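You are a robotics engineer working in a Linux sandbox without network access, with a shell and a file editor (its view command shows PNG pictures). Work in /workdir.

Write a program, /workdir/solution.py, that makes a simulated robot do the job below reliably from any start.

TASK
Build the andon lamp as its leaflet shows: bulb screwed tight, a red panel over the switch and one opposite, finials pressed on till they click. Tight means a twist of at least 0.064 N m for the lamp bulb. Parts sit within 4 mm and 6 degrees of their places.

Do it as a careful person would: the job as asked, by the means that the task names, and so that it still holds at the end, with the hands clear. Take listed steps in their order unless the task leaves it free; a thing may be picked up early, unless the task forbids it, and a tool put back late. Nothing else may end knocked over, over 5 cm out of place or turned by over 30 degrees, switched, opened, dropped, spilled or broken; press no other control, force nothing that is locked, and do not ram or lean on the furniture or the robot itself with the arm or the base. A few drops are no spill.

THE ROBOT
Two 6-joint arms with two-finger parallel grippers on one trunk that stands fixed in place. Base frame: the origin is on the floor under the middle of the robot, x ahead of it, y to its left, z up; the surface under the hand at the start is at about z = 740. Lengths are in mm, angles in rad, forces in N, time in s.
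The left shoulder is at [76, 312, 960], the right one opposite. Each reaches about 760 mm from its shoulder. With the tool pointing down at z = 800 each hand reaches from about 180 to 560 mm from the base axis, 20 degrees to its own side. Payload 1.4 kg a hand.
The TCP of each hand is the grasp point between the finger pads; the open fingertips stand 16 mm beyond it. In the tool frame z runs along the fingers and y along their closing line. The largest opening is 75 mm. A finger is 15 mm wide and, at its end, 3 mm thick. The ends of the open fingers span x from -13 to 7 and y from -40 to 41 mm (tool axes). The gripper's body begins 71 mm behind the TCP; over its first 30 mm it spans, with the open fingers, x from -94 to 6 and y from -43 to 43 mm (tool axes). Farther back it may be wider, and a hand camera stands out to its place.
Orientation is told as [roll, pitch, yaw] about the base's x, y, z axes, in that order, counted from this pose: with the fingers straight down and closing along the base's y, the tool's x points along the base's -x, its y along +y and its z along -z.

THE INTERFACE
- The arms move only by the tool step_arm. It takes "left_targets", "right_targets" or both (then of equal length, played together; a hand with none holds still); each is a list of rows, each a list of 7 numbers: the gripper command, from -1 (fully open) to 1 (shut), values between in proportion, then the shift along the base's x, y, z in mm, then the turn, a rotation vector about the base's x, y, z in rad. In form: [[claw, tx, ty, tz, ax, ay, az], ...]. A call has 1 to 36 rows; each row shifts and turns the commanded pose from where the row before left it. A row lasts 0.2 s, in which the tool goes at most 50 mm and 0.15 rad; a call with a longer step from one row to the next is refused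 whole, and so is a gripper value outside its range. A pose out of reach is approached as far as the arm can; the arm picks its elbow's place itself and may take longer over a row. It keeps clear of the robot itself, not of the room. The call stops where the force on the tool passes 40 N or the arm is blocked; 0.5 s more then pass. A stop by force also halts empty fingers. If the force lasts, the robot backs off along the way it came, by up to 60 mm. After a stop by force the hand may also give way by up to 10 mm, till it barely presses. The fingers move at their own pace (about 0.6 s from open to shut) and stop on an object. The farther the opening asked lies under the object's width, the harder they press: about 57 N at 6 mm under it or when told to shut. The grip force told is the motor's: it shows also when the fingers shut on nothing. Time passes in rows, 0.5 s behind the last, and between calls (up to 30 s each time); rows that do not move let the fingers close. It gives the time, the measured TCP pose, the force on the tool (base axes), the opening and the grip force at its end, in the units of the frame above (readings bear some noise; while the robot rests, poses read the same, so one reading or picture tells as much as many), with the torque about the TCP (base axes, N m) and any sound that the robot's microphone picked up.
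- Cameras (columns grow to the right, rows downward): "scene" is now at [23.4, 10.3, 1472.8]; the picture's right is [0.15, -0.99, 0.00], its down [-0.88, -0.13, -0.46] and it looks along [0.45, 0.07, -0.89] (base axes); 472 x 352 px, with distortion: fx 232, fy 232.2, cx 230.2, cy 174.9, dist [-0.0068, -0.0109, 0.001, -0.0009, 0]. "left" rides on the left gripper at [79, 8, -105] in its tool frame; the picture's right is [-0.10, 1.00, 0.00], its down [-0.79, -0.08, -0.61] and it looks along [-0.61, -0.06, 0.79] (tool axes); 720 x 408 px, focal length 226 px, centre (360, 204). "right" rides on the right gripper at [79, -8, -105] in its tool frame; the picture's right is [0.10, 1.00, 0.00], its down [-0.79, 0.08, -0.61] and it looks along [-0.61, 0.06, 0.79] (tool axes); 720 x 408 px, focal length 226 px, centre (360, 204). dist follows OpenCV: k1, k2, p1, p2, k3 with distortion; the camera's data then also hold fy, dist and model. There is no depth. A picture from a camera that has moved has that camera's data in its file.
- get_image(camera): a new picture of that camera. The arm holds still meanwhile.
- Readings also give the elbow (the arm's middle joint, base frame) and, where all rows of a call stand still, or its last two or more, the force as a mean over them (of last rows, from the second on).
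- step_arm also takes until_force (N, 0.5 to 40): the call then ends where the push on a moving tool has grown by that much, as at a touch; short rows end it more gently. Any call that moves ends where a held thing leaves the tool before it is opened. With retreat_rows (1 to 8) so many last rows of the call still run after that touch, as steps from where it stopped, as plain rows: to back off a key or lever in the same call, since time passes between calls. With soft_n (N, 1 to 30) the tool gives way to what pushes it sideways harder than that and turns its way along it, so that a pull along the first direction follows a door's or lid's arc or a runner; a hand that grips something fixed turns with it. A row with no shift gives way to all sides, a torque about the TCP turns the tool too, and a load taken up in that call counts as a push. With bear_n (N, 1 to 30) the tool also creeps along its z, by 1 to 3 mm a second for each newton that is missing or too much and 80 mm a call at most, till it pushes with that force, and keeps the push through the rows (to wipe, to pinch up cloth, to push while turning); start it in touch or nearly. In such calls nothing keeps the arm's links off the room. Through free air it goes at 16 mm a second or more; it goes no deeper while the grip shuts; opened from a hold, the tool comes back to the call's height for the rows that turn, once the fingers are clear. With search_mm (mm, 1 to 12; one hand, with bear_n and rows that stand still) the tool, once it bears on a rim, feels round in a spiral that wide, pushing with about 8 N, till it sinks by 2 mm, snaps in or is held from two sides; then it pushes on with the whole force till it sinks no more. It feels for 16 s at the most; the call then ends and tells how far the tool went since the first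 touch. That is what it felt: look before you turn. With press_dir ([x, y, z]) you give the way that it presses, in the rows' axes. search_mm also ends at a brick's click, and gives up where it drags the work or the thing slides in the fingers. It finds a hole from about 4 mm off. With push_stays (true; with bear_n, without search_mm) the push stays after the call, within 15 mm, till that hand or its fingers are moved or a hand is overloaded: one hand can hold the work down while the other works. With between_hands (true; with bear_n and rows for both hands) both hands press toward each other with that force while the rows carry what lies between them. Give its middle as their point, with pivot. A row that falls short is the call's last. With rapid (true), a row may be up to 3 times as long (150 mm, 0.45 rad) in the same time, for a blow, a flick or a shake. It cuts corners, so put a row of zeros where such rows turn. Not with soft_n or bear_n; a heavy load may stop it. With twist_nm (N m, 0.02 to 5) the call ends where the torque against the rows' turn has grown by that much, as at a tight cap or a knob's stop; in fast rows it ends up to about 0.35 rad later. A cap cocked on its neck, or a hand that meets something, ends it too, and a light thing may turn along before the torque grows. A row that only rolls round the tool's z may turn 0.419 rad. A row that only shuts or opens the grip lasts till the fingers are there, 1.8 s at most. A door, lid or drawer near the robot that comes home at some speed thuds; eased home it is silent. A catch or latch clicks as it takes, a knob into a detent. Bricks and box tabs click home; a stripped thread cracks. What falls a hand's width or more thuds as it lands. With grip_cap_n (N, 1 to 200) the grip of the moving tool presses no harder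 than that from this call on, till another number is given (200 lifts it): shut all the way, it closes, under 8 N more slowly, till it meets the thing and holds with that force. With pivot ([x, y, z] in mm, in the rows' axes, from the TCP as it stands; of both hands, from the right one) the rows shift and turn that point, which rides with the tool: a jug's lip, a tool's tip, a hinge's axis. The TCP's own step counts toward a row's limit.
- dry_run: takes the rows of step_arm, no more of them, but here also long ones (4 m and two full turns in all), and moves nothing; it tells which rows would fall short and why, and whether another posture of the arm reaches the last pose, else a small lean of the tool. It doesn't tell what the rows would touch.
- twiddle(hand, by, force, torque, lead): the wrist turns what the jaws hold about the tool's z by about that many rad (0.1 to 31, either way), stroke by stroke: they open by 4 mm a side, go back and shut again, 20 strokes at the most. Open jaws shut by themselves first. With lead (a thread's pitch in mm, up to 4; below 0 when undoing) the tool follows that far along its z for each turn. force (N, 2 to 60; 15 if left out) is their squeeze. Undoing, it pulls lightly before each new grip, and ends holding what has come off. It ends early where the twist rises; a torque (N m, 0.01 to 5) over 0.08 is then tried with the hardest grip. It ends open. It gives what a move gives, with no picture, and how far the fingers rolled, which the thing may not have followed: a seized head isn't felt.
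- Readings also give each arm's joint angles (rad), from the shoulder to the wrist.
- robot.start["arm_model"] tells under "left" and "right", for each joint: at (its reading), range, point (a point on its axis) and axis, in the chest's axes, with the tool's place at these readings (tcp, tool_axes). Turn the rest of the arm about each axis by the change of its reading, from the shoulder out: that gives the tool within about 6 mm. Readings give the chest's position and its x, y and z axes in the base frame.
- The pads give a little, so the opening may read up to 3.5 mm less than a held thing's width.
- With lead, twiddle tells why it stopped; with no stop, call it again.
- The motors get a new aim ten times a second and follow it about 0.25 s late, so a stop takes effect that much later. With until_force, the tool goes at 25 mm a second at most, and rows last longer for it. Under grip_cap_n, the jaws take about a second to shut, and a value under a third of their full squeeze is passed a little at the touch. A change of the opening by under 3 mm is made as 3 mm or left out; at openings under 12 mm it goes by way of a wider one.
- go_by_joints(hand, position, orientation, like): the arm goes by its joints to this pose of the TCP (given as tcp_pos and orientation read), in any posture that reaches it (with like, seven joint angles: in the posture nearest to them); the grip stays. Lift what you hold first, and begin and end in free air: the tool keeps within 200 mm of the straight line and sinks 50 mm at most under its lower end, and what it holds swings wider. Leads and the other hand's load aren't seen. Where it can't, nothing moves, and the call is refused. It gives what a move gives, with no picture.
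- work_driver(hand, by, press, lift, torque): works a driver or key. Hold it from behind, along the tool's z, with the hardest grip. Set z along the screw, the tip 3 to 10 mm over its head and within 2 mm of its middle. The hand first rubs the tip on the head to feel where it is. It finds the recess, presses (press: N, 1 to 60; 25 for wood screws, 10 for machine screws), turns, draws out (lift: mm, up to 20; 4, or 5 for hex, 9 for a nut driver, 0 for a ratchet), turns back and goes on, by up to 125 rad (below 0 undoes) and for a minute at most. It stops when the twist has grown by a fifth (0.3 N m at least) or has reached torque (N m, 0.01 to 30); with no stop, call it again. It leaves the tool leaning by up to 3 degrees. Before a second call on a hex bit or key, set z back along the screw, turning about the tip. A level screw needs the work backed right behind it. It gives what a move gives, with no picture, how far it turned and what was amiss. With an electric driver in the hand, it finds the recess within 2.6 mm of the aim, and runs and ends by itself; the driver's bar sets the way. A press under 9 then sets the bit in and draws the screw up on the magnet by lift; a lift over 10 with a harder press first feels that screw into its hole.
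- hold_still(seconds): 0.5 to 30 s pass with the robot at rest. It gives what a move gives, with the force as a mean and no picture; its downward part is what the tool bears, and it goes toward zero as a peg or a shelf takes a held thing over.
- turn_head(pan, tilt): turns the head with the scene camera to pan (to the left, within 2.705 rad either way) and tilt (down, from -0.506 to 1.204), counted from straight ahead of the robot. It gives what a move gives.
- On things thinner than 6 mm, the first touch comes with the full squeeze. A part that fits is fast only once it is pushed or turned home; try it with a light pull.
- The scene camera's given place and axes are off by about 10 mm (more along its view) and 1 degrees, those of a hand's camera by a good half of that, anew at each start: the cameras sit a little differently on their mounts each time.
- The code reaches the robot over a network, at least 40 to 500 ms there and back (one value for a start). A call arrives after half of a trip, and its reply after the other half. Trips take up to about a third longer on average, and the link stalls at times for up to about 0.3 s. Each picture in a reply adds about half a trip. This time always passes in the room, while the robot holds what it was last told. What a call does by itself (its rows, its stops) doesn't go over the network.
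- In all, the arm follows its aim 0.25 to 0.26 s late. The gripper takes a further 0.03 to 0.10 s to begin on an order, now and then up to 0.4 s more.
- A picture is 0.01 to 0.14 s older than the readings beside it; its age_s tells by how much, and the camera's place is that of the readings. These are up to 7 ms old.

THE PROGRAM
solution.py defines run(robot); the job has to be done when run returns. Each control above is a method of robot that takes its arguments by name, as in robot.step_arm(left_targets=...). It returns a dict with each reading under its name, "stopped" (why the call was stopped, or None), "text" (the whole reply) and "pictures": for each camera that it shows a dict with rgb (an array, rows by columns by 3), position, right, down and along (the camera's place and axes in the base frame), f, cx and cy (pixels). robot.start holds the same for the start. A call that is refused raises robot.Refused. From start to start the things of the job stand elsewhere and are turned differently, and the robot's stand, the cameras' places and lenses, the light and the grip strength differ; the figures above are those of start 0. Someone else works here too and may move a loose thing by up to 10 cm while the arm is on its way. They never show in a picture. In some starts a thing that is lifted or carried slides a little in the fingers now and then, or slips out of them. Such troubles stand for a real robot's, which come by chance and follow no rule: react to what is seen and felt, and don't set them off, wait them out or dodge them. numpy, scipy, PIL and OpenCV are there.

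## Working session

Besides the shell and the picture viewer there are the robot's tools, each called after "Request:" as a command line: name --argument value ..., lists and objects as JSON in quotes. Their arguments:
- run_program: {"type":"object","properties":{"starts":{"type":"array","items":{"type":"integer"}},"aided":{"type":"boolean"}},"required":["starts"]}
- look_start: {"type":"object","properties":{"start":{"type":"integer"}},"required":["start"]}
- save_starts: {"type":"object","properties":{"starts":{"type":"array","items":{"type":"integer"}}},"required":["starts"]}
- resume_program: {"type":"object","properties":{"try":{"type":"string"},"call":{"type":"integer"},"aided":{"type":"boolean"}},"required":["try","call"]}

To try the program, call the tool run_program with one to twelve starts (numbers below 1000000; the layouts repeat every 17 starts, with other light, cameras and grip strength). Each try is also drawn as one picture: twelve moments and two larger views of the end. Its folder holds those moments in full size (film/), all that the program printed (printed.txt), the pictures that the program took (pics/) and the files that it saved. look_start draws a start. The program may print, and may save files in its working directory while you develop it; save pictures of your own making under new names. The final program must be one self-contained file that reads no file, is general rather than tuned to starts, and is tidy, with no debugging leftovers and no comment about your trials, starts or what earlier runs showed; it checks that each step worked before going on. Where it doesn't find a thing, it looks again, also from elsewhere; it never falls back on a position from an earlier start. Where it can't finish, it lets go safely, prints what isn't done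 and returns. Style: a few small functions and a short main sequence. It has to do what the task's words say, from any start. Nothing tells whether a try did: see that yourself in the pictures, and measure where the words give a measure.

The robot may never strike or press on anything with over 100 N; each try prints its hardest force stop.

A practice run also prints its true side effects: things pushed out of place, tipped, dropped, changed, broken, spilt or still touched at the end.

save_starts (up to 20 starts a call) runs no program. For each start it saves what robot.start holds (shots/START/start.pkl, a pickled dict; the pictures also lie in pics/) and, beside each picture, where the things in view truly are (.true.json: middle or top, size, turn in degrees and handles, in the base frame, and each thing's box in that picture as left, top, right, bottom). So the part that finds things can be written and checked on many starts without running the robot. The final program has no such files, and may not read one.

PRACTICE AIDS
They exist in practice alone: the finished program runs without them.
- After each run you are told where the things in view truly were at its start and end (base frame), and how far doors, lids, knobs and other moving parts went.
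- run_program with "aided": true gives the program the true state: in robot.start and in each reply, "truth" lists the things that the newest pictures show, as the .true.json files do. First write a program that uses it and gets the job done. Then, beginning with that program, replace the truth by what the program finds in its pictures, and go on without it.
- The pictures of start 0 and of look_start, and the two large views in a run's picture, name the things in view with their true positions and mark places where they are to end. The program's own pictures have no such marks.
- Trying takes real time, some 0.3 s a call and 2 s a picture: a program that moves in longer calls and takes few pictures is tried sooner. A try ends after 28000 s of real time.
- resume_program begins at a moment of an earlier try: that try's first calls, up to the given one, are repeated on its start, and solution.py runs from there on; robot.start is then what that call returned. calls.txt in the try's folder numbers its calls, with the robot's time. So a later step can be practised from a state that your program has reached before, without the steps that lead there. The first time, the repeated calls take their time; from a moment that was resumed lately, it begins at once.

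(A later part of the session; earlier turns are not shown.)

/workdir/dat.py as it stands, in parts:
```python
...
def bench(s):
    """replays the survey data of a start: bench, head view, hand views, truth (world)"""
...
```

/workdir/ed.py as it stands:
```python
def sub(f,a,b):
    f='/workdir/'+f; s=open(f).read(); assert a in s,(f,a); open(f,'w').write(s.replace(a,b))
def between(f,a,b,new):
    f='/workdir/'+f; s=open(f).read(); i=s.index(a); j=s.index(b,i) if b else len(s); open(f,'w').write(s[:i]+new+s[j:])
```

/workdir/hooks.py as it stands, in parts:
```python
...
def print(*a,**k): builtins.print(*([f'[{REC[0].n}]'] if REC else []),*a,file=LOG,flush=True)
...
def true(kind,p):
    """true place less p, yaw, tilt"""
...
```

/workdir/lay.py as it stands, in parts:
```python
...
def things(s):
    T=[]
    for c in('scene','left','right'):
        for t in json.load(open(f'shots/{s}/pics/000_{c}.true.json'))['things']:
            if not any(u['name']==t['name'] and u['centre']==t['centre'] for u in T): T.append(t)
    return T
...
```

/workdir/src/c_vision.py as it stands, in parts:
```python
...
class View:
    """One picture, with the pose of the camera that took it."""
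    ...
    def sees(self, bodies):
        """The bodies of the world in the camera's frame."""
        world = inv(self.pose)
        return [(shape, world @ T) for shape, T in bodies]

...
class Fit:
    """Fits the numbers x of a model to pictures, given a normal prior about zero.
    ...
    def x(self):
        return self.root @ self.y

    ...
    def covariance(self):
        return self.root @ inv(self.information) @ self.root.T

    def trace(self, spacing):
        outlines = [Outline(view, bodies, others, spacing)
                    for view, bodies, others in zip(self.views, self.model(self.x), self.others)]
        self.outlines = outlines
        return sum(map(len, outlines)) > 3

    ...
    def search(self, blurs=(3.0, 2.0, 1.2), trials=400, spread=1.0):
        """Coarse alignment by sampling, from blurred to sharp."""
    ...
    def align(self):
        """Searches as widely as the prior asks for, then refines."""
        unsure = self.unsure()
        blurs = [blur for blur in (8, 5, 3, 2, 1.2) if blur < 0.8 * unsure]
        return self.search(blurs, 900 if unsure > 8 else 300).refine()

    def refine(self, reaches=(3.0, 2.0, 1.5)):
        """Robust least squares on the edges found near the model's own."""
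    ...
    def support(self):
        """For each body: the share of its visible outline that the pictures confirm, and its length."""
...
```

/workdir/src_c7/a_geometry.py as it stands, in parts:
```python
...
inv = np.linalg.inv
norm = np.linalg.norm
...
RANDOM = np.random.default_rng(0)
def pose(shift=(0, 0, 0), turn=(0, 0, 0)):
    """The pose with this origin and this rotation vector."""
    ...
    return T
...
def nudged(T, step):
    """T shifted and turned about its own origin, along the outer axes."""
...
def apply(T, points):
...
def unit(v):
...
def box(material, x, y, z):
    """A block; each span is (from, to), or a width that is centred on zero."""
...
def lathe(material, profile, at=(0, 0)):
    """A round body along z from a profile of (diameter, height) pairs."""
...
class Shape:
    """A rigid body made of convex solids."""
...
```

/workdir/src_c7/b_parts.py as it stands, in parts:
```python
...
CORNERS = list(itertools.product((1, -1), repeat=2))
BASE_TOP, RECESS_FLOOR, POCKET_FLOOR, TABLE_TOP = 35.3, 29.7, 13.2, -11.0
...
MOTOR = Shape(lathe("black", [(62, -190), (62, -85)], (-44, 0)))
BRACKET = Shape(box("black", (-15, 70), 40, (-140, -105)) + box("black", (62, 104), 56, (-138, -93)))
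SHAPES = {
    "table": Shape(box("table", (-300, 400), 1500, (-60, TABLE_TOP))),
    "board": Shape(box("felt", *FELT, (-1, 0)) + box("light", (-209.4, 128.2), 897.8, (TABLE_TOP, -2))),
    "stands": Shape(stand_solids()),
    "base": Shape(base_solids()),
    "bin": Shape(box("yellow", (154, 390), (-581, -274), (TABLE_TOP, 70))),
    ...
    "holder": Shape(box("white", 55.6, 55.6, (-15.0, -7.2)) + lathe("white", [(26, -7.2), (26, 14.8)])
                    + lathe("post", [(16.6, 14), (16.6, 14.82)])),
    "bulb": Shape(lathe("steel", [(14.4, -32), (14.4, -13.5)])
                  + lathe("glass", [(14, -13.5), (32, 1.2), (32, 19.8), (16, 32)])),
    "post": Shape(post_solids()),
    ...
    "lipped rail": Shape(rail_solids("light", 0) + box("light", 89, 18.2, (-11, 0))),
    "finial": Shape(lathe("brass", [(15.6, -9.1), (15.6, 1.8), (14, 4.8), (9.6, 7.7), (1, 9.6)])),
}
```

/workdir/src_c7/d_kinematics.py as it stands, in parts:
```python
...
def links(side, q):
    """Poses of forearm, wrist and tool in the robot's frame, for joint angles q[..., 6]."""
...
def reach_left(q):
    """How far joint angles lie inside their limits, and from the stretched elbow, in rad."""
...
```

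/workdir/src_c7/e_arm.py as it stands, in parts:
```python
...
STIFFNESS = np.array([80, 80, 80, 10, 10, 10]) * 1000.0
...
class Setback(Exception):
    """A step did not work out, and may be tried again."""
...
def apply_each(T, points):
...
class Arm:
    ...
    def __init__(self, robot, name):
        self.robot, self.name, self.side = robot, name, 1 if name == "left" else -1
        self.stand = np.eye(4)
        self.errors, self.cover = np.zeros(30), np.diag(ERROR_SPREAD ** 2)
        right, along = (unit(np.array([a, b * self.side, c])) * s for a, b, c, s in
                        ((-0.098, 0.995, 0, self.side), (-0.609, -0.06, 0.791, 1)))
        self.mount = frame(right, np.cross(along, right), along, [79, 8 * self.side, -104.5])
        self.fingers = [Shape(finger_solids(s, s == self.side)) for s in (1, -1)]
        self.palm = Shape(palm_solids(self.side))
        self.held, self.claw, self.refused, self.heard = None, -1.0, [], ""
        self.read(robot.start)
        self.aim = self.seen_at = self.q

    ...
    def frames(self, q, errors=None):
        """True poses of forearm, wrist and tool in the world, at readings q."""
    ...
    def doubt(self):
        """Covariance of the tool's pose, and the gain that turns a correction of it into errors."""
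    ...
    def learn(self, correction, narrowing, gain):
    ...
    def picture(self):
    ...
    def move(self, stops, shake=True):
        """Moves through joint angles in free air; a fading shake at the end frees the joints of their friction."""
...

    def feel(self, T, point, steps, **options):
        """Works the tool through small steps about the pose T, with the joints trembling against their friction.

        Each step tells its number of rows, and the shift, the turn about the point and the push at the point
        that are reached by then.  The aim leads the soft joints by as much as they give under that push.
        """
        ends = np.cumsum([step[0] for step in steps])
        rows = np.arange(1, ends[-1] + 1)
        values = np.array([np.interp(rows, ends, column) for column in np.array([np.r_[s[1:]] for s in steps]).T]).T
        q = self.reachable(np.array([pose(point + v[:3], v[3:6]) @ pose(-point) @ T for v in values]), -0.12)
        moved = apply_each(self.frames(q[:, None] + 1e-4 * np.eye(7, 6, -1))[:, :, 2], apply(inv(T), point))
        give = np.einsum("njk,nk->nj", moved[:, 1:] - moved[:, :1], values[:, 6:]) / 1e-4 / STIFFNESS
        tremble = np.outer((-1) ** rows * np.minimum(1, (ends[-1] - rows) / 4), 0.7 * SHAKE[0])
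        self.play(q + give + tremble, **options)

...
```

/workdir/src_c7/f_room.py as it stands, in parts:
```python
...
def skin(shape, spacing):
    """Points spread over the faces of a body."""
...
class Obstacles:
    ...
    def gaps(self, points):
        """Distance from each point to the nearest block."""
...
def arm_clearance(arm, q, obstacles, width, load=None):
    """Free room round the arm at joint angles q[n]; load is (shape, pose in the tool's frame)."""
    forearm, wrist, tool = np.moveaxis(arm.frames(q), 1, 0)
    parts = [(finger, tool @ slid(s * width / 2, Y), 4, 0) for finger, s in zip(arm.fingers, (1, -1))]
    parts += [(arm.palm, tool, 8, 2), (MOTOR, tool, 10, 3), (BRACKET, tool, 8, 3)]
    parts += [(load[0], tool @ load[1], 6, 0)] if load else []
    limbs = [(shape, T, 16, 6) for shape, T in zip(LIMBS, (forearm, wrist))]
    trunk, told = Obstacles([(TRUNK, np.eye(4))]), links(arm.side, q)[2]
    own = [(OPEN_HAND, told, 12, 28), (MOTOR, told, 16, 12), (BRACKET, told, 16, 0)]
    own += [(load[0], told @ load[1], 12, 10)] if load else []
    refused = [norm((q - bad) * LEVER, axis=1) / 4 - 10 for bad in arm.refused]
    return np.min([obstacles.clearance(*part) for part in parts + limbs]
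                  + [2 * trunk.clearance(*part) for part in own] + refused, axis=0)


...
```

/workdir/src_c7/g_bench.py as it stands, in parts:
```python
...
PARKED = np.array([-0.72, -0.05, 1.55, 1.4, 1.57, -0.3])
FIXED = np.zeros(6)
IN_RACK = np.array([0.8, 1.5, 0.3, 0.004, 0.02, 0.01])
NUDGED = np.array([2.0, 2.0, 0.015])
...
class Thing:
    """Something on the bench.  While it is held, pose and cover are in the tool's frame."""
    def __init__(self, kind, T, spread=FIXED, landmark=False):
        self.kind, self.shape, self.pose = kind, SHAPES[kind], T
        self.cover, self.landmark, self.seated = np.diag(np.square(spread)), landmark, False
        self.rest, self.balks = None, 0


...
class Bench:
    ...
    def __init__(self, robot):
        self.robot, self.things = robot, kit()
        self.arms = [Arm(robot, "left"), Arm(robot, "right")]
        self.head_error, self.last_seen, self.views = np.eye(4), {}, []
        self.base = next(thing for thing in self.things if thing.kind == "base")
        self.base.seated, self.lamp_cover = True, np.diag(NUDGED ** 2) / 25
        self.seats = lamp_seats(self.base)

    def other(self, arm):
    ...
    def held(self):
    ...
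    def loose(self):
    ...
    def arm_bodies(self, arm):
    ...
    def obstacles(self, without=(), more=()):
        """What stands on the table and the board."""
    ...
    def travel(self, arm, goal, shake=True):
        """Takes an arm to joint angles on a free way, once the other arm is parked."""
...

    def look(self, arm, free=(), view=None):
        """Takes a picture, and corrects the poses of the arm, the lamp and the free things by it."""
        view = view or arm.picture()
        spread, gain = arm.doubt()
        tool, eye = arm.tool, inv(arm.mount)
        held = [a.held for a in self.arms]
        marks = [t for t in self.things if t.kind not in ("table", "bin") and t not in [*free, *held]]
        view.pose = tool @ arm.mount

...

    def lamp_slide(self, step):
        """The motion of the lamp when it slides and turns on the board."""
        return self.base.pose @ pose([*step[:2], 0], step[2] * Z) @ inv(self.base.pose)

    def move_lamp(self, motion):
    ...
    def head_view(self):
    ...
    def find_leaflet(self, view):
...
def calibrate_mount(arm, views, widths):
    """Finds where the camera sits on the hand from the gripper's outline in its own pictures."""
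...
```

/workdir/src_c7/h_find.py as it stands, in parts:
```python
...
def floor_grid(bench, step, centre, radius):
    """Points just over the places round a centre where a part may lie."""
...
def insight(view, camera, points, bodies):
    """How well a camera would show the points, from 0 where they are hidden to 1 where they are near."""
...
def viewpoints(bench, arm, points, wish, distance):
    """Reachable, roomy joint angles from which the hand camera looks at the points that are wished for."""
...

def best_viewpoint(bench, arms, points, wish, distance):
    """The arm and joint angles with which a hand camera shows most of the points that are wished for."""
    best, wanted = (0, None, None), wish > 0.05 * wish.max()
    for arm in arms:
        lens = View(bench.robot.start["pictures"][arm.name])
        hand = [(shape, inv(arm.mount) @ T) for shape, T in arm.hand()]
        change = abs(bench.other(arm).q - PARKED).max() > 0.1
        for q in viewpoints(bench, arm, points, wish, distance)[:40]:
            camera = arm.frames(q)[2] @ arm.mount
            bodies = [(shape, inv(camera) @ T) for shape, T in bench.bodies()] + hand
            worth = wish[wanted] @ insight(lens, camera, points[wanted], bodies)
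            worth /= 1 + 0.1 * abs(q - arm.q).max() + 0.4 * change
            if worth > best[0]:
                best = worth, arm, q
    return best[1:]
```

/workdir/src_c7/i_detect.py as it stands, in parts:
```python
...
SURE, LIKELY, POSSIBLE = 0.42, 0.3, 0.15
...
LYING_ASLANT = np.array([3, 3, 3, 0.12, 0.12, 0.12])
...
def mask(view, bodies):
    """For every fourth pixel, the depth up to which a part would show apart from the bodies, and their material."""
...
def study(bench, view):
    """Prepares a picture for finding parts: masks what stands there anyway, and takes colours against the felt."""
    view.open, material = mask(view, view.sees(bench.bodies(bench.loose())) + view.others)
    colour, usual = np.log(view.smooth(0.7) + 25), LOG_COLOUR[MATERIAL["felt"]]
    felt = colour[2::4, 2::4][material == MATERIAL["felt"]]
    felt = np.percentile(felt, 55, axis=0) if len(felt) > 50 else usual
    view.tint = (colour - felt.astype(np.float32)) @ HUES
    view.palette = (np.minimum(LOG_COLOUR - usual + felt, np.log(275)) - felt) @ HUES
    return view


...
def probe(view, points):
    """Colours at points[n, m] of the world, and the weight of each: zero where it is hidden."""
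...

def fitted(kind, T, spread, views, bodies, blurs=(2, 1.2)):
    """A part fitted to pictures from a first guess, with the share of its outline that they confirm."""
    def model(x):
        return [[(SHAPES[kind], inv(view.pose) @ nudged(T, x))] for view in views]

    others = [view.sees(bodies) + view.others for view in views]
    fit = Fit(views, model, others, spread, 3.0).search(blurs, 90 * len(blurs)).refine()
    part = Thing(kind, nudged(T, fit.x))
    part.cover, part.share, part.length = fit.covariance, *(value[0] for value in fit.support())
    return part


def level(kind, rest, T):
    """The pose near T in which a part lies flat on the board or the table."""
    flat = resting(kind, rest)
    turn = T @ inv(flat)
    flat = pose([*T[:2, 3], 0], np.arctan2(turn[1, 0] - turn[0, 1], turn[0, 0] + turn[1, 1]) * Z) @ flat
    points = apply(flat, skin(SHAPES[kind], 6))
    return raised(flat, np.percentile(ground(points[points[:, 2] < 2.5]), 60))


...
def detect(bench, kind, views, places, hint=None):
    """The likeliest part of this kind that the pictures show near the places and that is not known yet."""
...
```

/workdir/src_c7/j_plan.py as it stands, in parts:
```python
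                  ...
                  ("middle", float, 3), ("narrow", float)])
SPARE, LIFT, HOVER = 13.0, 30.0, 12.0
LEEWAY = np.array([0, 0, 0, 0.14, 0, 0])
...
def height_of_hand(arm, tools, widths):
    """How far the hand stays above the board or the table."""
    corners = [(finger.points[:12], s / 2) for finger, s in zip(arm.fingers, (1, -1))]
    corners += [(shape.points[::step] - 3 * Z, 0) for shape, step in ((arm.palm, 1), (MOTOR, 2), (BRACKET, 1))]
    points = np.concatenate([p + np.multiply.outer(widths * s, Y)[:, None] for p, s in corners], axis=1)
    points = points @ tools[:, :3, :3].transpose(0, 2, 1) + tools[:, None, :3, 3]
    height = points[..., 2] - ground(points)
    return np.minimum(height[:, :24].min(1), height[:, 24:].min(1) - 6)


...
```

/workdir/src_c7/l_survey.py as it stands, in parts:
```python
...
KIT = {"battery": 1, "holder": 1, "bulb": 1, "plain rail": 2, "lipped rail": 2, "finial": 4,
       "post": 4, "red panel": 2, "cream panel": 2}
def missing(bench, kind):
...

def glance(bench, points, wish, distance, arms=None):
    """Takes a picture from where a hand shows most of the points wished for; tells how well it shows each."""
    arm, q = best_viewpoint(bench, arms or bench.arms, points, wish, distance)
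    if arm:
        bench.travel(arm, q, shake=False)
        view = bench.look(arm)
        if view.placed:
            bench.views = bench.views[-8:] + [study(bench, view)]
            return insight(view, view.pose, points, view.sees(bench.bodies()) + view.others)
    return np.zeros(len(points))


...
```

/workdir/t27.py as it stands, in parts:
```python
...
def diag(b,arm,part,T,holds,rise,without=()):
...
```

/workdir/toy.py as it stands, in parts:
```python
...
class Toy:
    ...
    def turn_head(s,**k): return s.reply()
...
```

```bash
cd /workdir && export OMP_NUM_THREADS=1 && python - <<'E'
from ed import *
# ---- models
sub('src/b_parts.py','''    "bulb": Shape(lathe("steel", [(14.4, -32), (14.4, -13.5)])
                  + lathe("glass", [(14, -13.5), (32, 1.2), (32, 19.8), (16, 32)])),''','''    "bulb": Shape(lathe("steel", [(10.4, -32), (14.4, -28), (14.4, -13.5)])
                  + lathe("glass", [(13.8, -13.5), (32, 0.6), (32, 19.8), (16, 31.6)])),''')
sub('src/b_parts.py','lathe("post", [(16.6, 14), (16.6, 14.82)])','lathe("post", [(17.2, 14), (17.2, 14.82)])')
sub('src/b_parts.py','''    "finial": Shape(lathe("brass", [(15.6, -9.1), (15.6, 1.8), (14, 4.8), (9.6, 7.7), (1, 9.6)])),''','''    "finial": Shape(lathe("brass", [(15.6, -9.1), (15.6, 2), (14, 4.8), (9.6, 7.7), (1, 9.2)])
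                    + lathe("hole", [(7.6, -9.12), (7.6, -8)])),''')
sub('src/b_parts.py','''BRACKET = Shape(''','''HEEL = Shape(box("black", (-104, -70), 86, (-101, -71)))
BRACKET = Shape(''')
sub('src/f_room.py','(arm.palm, tool, 8, 2), (MOTOR','(arm.palm, tool, 8, 2), (HEEL, tool, 10, 0), (MOTOR')
sub('src/j_plan.py','((arm.palm, 1), (MOTOR, 2), (BRACKET, 1))','((arm.palm, 1), (HEEL, 1), (MOTOR, 2), (BRACKET, 1))')

# ---- arm
sub('src/e_arm.py','''        self.held, self.claw, self.refused, self.heard = None, -1.0, [], ""
''','''        self.held, self.claw, self.heard = None, -1.0, ""
        self.refused, self.balked = [], []
''')
sub('src/e_arm.py','''        moved = apply_each(self.frames(q[:, None] + 1e-4 * np.eye(7, 6, -1))[:, :, 2], apply(inv(T), point))
        give = np.einsum("njk,nk->nj", moved[:, 1:] - moved[:, :1], values[:, 6:]) / 1e-4 / STIFFNESS
''','''        give = np.einsum("njk,nk->nj", self.softness(q, apply(inv(T), point)), values[:, 6:])
''')
sub('src/e_arm.py','''    def feel(self,''','''    def softness(self, q, point):
        """How far each joint gives at readings q[n], for each newton with which a point of the tool pushes."""
        moved = apply_each(self.frames(q[:, None] + 1e-4 * np.eye(7, 6, -1))[:, :, 2], point)
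        return (moved[:, 1:] - moved[:, :1]) / 1e-4 / STIFFNESS[:, None]

    def strength(self, q):
        """How hard the fingertips can press down at readings q[n], before the aim leads too far for the robot."""
        pushes = np.arange(2, 46, 2)
        aims = q - np.multiply.outer(pushes, self.softness(q, 13 * Z)[..., 2])
        tool, led = links(self.side, q)[2], links(self.side, aims)[2]
        near = (norm((led - tool)[..., :3, 3], axis=-1) < 138) & ((led * tool)[..., :3, :3].sum((-1, -2)) > 1 + 2 * np.cos(0.46))
        return 2 * np.cumprod(near & (reach_left(aims) > -0.01), axis=0).sum(0)

    def feel(self,''')

# ---- bench
sub('src/g_bench.py','''        self.rest, self.balks = None, 0
''','''        self.rest, self.lift, self.doubted, self.unseen, self.balks = None, LIFT, False, 0, 0
''')
sub('src/g_bench.py','''FIXED = np.zeros(6)
''','''LIFT = 30.0
FIXED = np.zeros(6)
''')
sub('src/j_plan.py','SPARE, LIFT, HOVER = 13.0, 30.0, 12.0','SPARE, HOVER = 13.0, 12.0')
sub('src/g_bench.py','self.head_error, self.last_seen, self.views = np.eye(4), {}, []','self.head_error, self.astray = np.eye(4), []')
between('src/g_bench.py','    def look(self','    def lamp_slide','''    def match(self, arm, view, spread, free, marks):
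        """Fits the tool's pose, the lamp's slide and the poses of the free things to a hand camera's picture."""
        tool, eye = arm.tool, inv(arm.mount)

        def model(x):
            world = eye @ inv(nudged(tool, x[:6]))
            lamp = world @ self.lamp_slide(x[6:9])
            poses = [nudged(t.pose, step) for t, step in zip(free, x[9:].reshape(-1, 6))] + [t.pose for t in marks]
            return [[(t.shape, (lamp if t.seated else world) @ T) for t, T in zip([*free, *marks], poses)]]

        rest = self.bodies([*free, *marks]) + self.arm_bodies(self.other(arm))
        hand = arm.hand() + ([(arm.held.shape, arm.held.pose)] if arm.held else [])
        others = [(shape, eye @ inv(tool) @ T) for shape, T in rest] + [(shape, eye @ T) for shape, T in hand]
        prior = block_diag(spread, self.lamp_cover, *(t.cover + 1e-8 * np.eye(6) for t in free))
        faith = [1] * len(free) + [1 if t.landmark else 0.01 for t in marks]
        lost, fits = np.trace(spread[3:, 3:]) > 0.02 ** 2, []
        for attempt in range(10 if lost else 1):
            fit = Fit([view], model, [others], prior, faith=faith)
            fit.y[:6] = RANDOM.normal(0, 1, 6) * (attempt > 0)
            fit.share, fit.length = fit.align().support()
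            fit.quality = fit.share @ (fit.length * faith) / (fit.length @ faith + 50)
            fit.good, fit.lost = bool(fit.quality > (0.55 if lost else 0.28)), lost
            fits.append(fit)
            if fit.quality > 0.65:
                break
        return max(fits, key=lambda fit: fit.quality)

    def look(self, arm, free=(), view=None):
        """Takes a picture, and corrects the poses of the arm, the lamp and the free things by it."""
        fresh, view = not view, view or arm.picture()
        spread, gain = arm.doubt()
        marks = [t for t in self.things if t.kind not in ("table", "bin") and t not in [*free, self.held()]]
        view.pose = arm.tool @ arm.mount
        view.others = view.sees([body for a in self.arms for body in self.arm_bodies(a)])
        fit = self.match(arm, view, spread, free, marks)
        lamp = fit.length * [t.seated for t in [*free, *marks]]
        view.placed, view.lamp_amiss = fit.good, lamp.sum() > 400 and fit.share @ lamp < 0.27 * lamp.sum()
        view.quality, view.lamp = fit.quality, (round(fit.share @ lamp / (lamp.sum() + 1), 2), round(lamp.sum()))  #dbg
        if fresh and view.lamp_amiss and not fit.lost and self.find_lamp(view):
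            return self.look(arm, free, view)
        for k, thing in enumerate(free):
            thing.pose = nudged(thing.pose, fit.x[6 * k + 9:6 * k + 15])
            thing.share, thing.length = fit.share[k], fit.length[k]
        if view.placed:
            arm.learn(fit.x[:6], spread - fit.covariance[:6, :6], gain)
            self.move_lamp(self.lamp_slide(fit.x[6:9]))
            self.lamp_cover = fit.covariance[6:9, 6:9] + np.diag(NUDGED ** 2) / 400
        view.pose = arm.tool @ arm.mount
        return view

    def find_lamp(self, view):
        """Searches a picture for a lamp that was pushed aside; tells whether it was found."""
        seated = [thing for thing in self.things if thing.seated]
        others = view.sees(self.bodies(seated)) + view.others

        def model(x):
            return [view.sees([(t.shape, self.lamp_slide(x) @ t.pose) for t in seated])]

        for attempt in range(24):
            fit = Fit([view], model, [others], [55, 55, 0.2])
            fit.y = RANDOM.normal(0, min(attempt / 8, 1), 3)
            share, length = fit.search((8, 5, 3, 2, 1.2), 300, 0.4).refine().support()
            if share @ length > 0.5 * length.sum() + 60:
                print("  LAMP FOUND", fit.x * [1, 1, 1000], attempt, round(share @ length / length.sum(), 2))  #dbg
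                self.move_lamp(self.lamp_slide(fit.x))
                self.lamp_cover = np.diag(NUDGED ** 2)
                return True
        print("  lamp not found", view.lamp)  #dbg
        return False

''')

# ---- viewpoints
between('src/h_find.py','def best_viewpoint',None,'''def best_viewpoint(bench, arms, points, wish, distance, liking):
    """The arm and joint angles with which a hand camera shows most of the points that are wished for."""
    best, wanted = (0, None, None), wish > 0.05 * wish.max()
    for arm in arms:
        hand = [(shape, inv(arm.mount) @ T) for shape, T in arm.hand()]
        change = abs(bench.other(arm).q - PARKED).max() > 0.1
        for q in viewpoints(bench, arm, points, wish, distance)[:40]:
            camera = arm.frames(q)[2] @ arm.mount
            bodies = [(shape, inv(camera) @ T) for shape, T in bench.bodies(bench.loose())] + hand
            worth = wish[wanted] @ insight(arm.lens, camera, points[wanted], bodies) * liking(camera[:3, 3])
            worth /= 1 + 0.1 * abs(q - arm.q).max() + 0.4 * change
            if worth > best[0]:
                best = worth, arm, q
    return best[1:]
''')

# ---- detection
between('src/i_detect.py','def fitted(','def level(','''def fitted(kind, T, spread, views, bodies):
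    """A part fitted to pictures from a first guess, with the share of its outline that they confirm.

    Each picture after the first may lie a little off, as the cameras' places are not known exactly.
    """
    def model(x):
        shifts = np.r_[0, 0, x[6:]].reshape(-1, 2)
        return [[(SHAPES[kind], pose([*shift, 0]) @ inv(view.pose) @ nudged(T, x[:6]))]
                for view, shift in zip(views, shifts)]

    cover = block_diag(np.diag(spread ** 2) if spread.ndim == 1 else spread, 0.4 * np.eye(2 * len(views) - 2))
    fit = Fit(views, model, [view.sees(bodies) + view.others for view in views], cover, 3.0)
    unsure = fit.unsure()
    blurs = [blur for blur in (6, 3.5, 2) if blur < 0.6 * unsure] + [1.2]
    part = Thing(kind, nudged(T, fit.search(blurs, 60 + 60 * len(blurs)).refine().x[:6]))
    part.share, part.length = (value[0] for value in fit.support())
    part.merit = 0.6 * part.share
    return part


''')
E
python - <<'E'
import sys; sys.path.insert(0,'/workdir')
from ed import *
between('src/l_survey.py','def glance(',None,'''def glance(bench, points, wish, distance, arms=None, liking=lambda eye: 1):
    """A picture from where a hand shows most of the points wished for, in a list that is empty if there is none."""
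    arm, q = best_viewpoint(bench, arms or bench.arms, points, wish, distance, liking)
    if not arm:
        return []
    bench.travel(arm, q, shake=False)
    view = bench.look(arm)
    return [study(bench, view)] if view.placed else []


def close_view(bench, part, earlier):
    """A glance at a part from near by, and from another side than the earlier ones."""
    def liking(eye):
        sides = [norm(np.cross(unit(eye - middle), unit(view.pose[:3, 3] - middle))) for view in earlier]
        return min(sides + [0.75]) / norm(eye - middle)

    middle, points = part.pose[:3, 3], apply(part.pose, skin(part.shape, 6))
    points = points[RANDOM.choice(len(points), 40)]
    return glance(bench, points, np.ones(40), (150, 300), liking=liking)


def examine(bench, part):
    """Measures a part by close pictures from two sides; tells whether it is there, and forgets it if not."""
    views, part.doubted = [], False
    for least in (POSSIBLE, LIKELY):
        views += close_view(bench, part, views) or close_view(bench, part, views)
        if views:
            bench.things.remove(part)
            if part.rest is None:
                found = fitted(part.kind, part.pose, LYING_ASLANT / 2, views, bench.bodies())
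            else:
                found = detect(bench, part.kind, views, floor_grid(bench, 4, part.pose[:3, 3], 35), part)
            print("  examined", part.kind, part.pose[:3, 3].round(), [(round(v.quality, 2), round(norm((v.pose - part.pose)[:3, 3]))) for v in views], found and (found.pose[:3, 3].round(), found.rest, getattr(found, "flat", 0), round(np.degrees(np.arccos(found.pose[2, 2].clip(-1, 1)))), round(found.share, 2), round(found.merit, 2), true(part.kind, found.pose[:3, 3])))  #dbg
            keep(bench, part, views, found)  #dbg
            if not found or found.merit < least:
                return False
            part.pose, part.rest = found.pose, found.rest
            bench.things.append(part)
    return True


def note_parts(bench, kind, views, places):
    """Adds the missing parts of a kind that the pictures show; gives the places that are still open."""
    doubts = 0
    while missing(bench, kind) and views and doubts < 2:
        part = detect(bench, kind, views, places)
        if not part or part.merit < POSSIBLE:
            break
        print("  found", kind, part.pose[:3, 3].round(), part.rest, round(part.merit, 2), true(kind, part.pose[:3, 3]))  #dbg
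        bench.things.append(part)
        if not examine(bench, part):
            doubts, places = doubts + 1, places[norm(places - part.pose[:3, 3], axis=1) > 30]
    return places


def look_round(bench, kinds, centre, radius, batches, views=()):
    """Takes batches of pictures round a point from ever new places, till no part of these kinds is missing."""
    points, views = floor_grid(bench, 20, centre, radius), list(views)
    points = points[bench.obstacles().gaps(points) > 5]
    wish, places = np.ones(len(points)), dict.fromkeys(kinds, floor_grid(bench, 4, centre, radius))
    for shots in batches if len(points) else ():
        if any(missing(bench, kind) for kind in kinds):
            for view in (view for _ in range(shots) for view in glance(bench, points, wish, (185, 380))):
                wish *= 1 - 0.97 * insight(view, view.pose, points, view.sees(bench.bodies()) + view.others)
                views.append(view)
            places = {kind: note_parts(bench, kind, views[-9:], places[kind]) for kind in kinds}
    return views


def catch_up(bench):
    """Examines the parts that are in doubt, and looks for those that went astray round where they were."""
    for part in [thing for thing in bench.things if thing.doubted]:
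        if not examine(bench, part):
            bench.astray.append((part.kind, part.pose[:3, 3]))
    while bench.astray:
        kind, place = bench.astray.pop()
        look_round(bench, [kind], place, 150, (2, 2, 2))


def calibrate(bench):
    """Parks the arms, and finds where their cameras sit."""
    start = bench.robot.start
    for arm in bench.arms:
        arm.claw, arm.lens = 0.6, View(start["pictures"][arm.name])
        arm.move([PARKED])
        calibrate_mount(arm, [arm.lens, arm.picture()], [start[arm.name + "_grip_width"], arm.width])
    return True


def find_board(bench):
    """Finds the board and the leaflet with the head camera."""
    for pan, tilt in ((None, None), (0.1, 1.0), (-0.2, 0.9), (0.4, 0.9)):
        if pan is not None:
            bench.robot.turn_head(pan=pan, tilt=tilt)
        view = bench.head_view()
        if bench.find_board(view):
            bench.find_leaflet(view)
            bench.overview = study(bench, view)
            return True
    raise Setback("the board with the lamp base is not in sight")


def get_bearings(bench, arm):
    """Shows the board to a hand's camera from high up, for a first measure of the arm's errors."""
    corners = np.c_[70 * np.array(CORNERS), np.full(4, BASE_TOP + 1)]
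    if not glance(bench, corners, np.ones(4), (330, 420), [arm]):
        raise Setback(f"the {arm.name} hand's camera does not find the board")
    return True


def redness(bench, panel, views):
    """How red the pictures show the faces of a panel."""
    points = apply(panel.pose, np.array(list(itertools.product(range(-35, 36, 7), (-2.1, 2.1), range(-48, 49, 8)))))
    red, total = 0, 1e-6
    for view in views:
        shown = insight(view, view.pose, points, view.sees(bench.bodies()) + view.others)
        red, total = red + shown @ probe(view, points[None])[0][0, :, 0], total + shown.sum()
    return red / total


def survey(bench):
    """Looks for all loose parts, and tells the red panels from the cream ones."""
    views = look_round(bench, KIT, 0 * X, 700, (6, 3, 3), [bench.overview])
    panels = sorted((t for t in bench.things if "panel" in t.kind), key=lambda panel: -redness(bench, panel, views))
    print("  panels", [(p.kind[0], round(redness(bench, p, views), 2)) for p in panels])  #dbg
    for panel, kind in zip(panels, 2 * ["red panel"] + 2 * ["cream panel"]):
        panel.kind, panel.shape = kind, SHAPES[kind]
    return True
''')
sub('src/i_detect.py','''    view.open, material = mask(view, view.sees(bench.bodies(bench.loose())) + view.others)
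''','''    view.open, material = mask(view, view.sees(bench.bodies(bench.loose())) + view.others)
    view.depth = view.open
''')
E
(python t46.py > /tmp/a.txt 2>&1 & python t37.py bat,hol,bul,pla,lip,fin $(python -c "
import glob;print(*sorted(int(f[4:-4]) for f in glob.glob('det/*.pkl'))[:8])") > /tmp/b.txt 2>&1; wait); cat /tmp/a.txt /tmp/b.txt
```

```text
battery 26 err med 0.6 share med 0.88 min 0.75 merit med 0.50 min 0.28 BAD: 52:47(4,0.88,0.33,t13)
holder 13 err med 1.7 share med 0.76 min 0.46 merit med 0.47 min 0.15 BAD: 56:57(11,0.46,0.15,t5) 58:102(17,0.64,0.37,t6)
bulb 22 err med 8.5 share med 0.62 min 0.20 merit med 0.32 min 0.08 BAD: 27:131(13,0.56,0.25,t4) 52:106(41,0.20,0.08,t0) 53:165(9,0.53,0.30,t33) 53:172(9,0.53,0.30,t33) 53:189(9,0.60,0.35,t33) 53:191(8,0.63,0.33,t33) 53:195(9,0.61,0.35,t33) 53:244(9,0.55,0.32,t33) 56:150(22,0.69,0.33,t0) 56:154(25,0.51,0.25,t0) 60:91(48,0.33,0.14,t0) 65:102(19,0.48,0.20,t4)
plain rail 8 err med 1.8 share med 0.77 min 0.67 merit med 0.48 min 0.35 BAD: 
lipped rail 9 err med 2.1 share med 0.89 min 0.50 merit med 0.46 min 0.30 BAD: 63:474(4,0.50,0.30,t90) 63:486(35,0.62,0.32,t6)
post 6 err med 1.2 share med 0.68 min 0.63 merit med 0.37 min 0.33 BAD: 
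2.0 s each
1 55s  bat 37e7 F5 hol 55 F11 bul 37 F13 pla 60 60 F30 lip 54 43 F17 fin 58 56 62 60e4 F16
2 57s  bat 50 F17 hol 21e13 F17 bul 32 F13 pla 60 42 F33 lip 52 50 F14 fin 60 61 51 44 F18
4 52s  bat 61 F16 hol 52 F10 bul 47 F13 pla 63 57 F20 lip 63 F28 fin 53 61 52 58 F21
5 69s  bat 60 F20 hol 48 F11 bul 22e14 F14 pla 62 42 F18 lip 62 51 F18 fin 44 56 59 39 F31
6 61s  bat 60 F20 hol 48 F11 bul 42 F12 pla 51 54 F18 lip 50 30 F15 fin 60 62 51 46 F24
9 63s  bat 66 F21 hol 54 F13 bul 39 F14 pla 64 59 F23 lip 60 51 F18 fin 58 67 44 F20
12 47s  bat 60 F17 hol 48 F14 bul 30e18 F10 pla 62 47 F25 lip 43 F22 fin 63 43 45e5 54 F23
13 40s  bat 63 F17 hol 51 F13 bul F10 pla 54 64 F20 lip 61 47 F16 fin 66 57 63 45 F20
```

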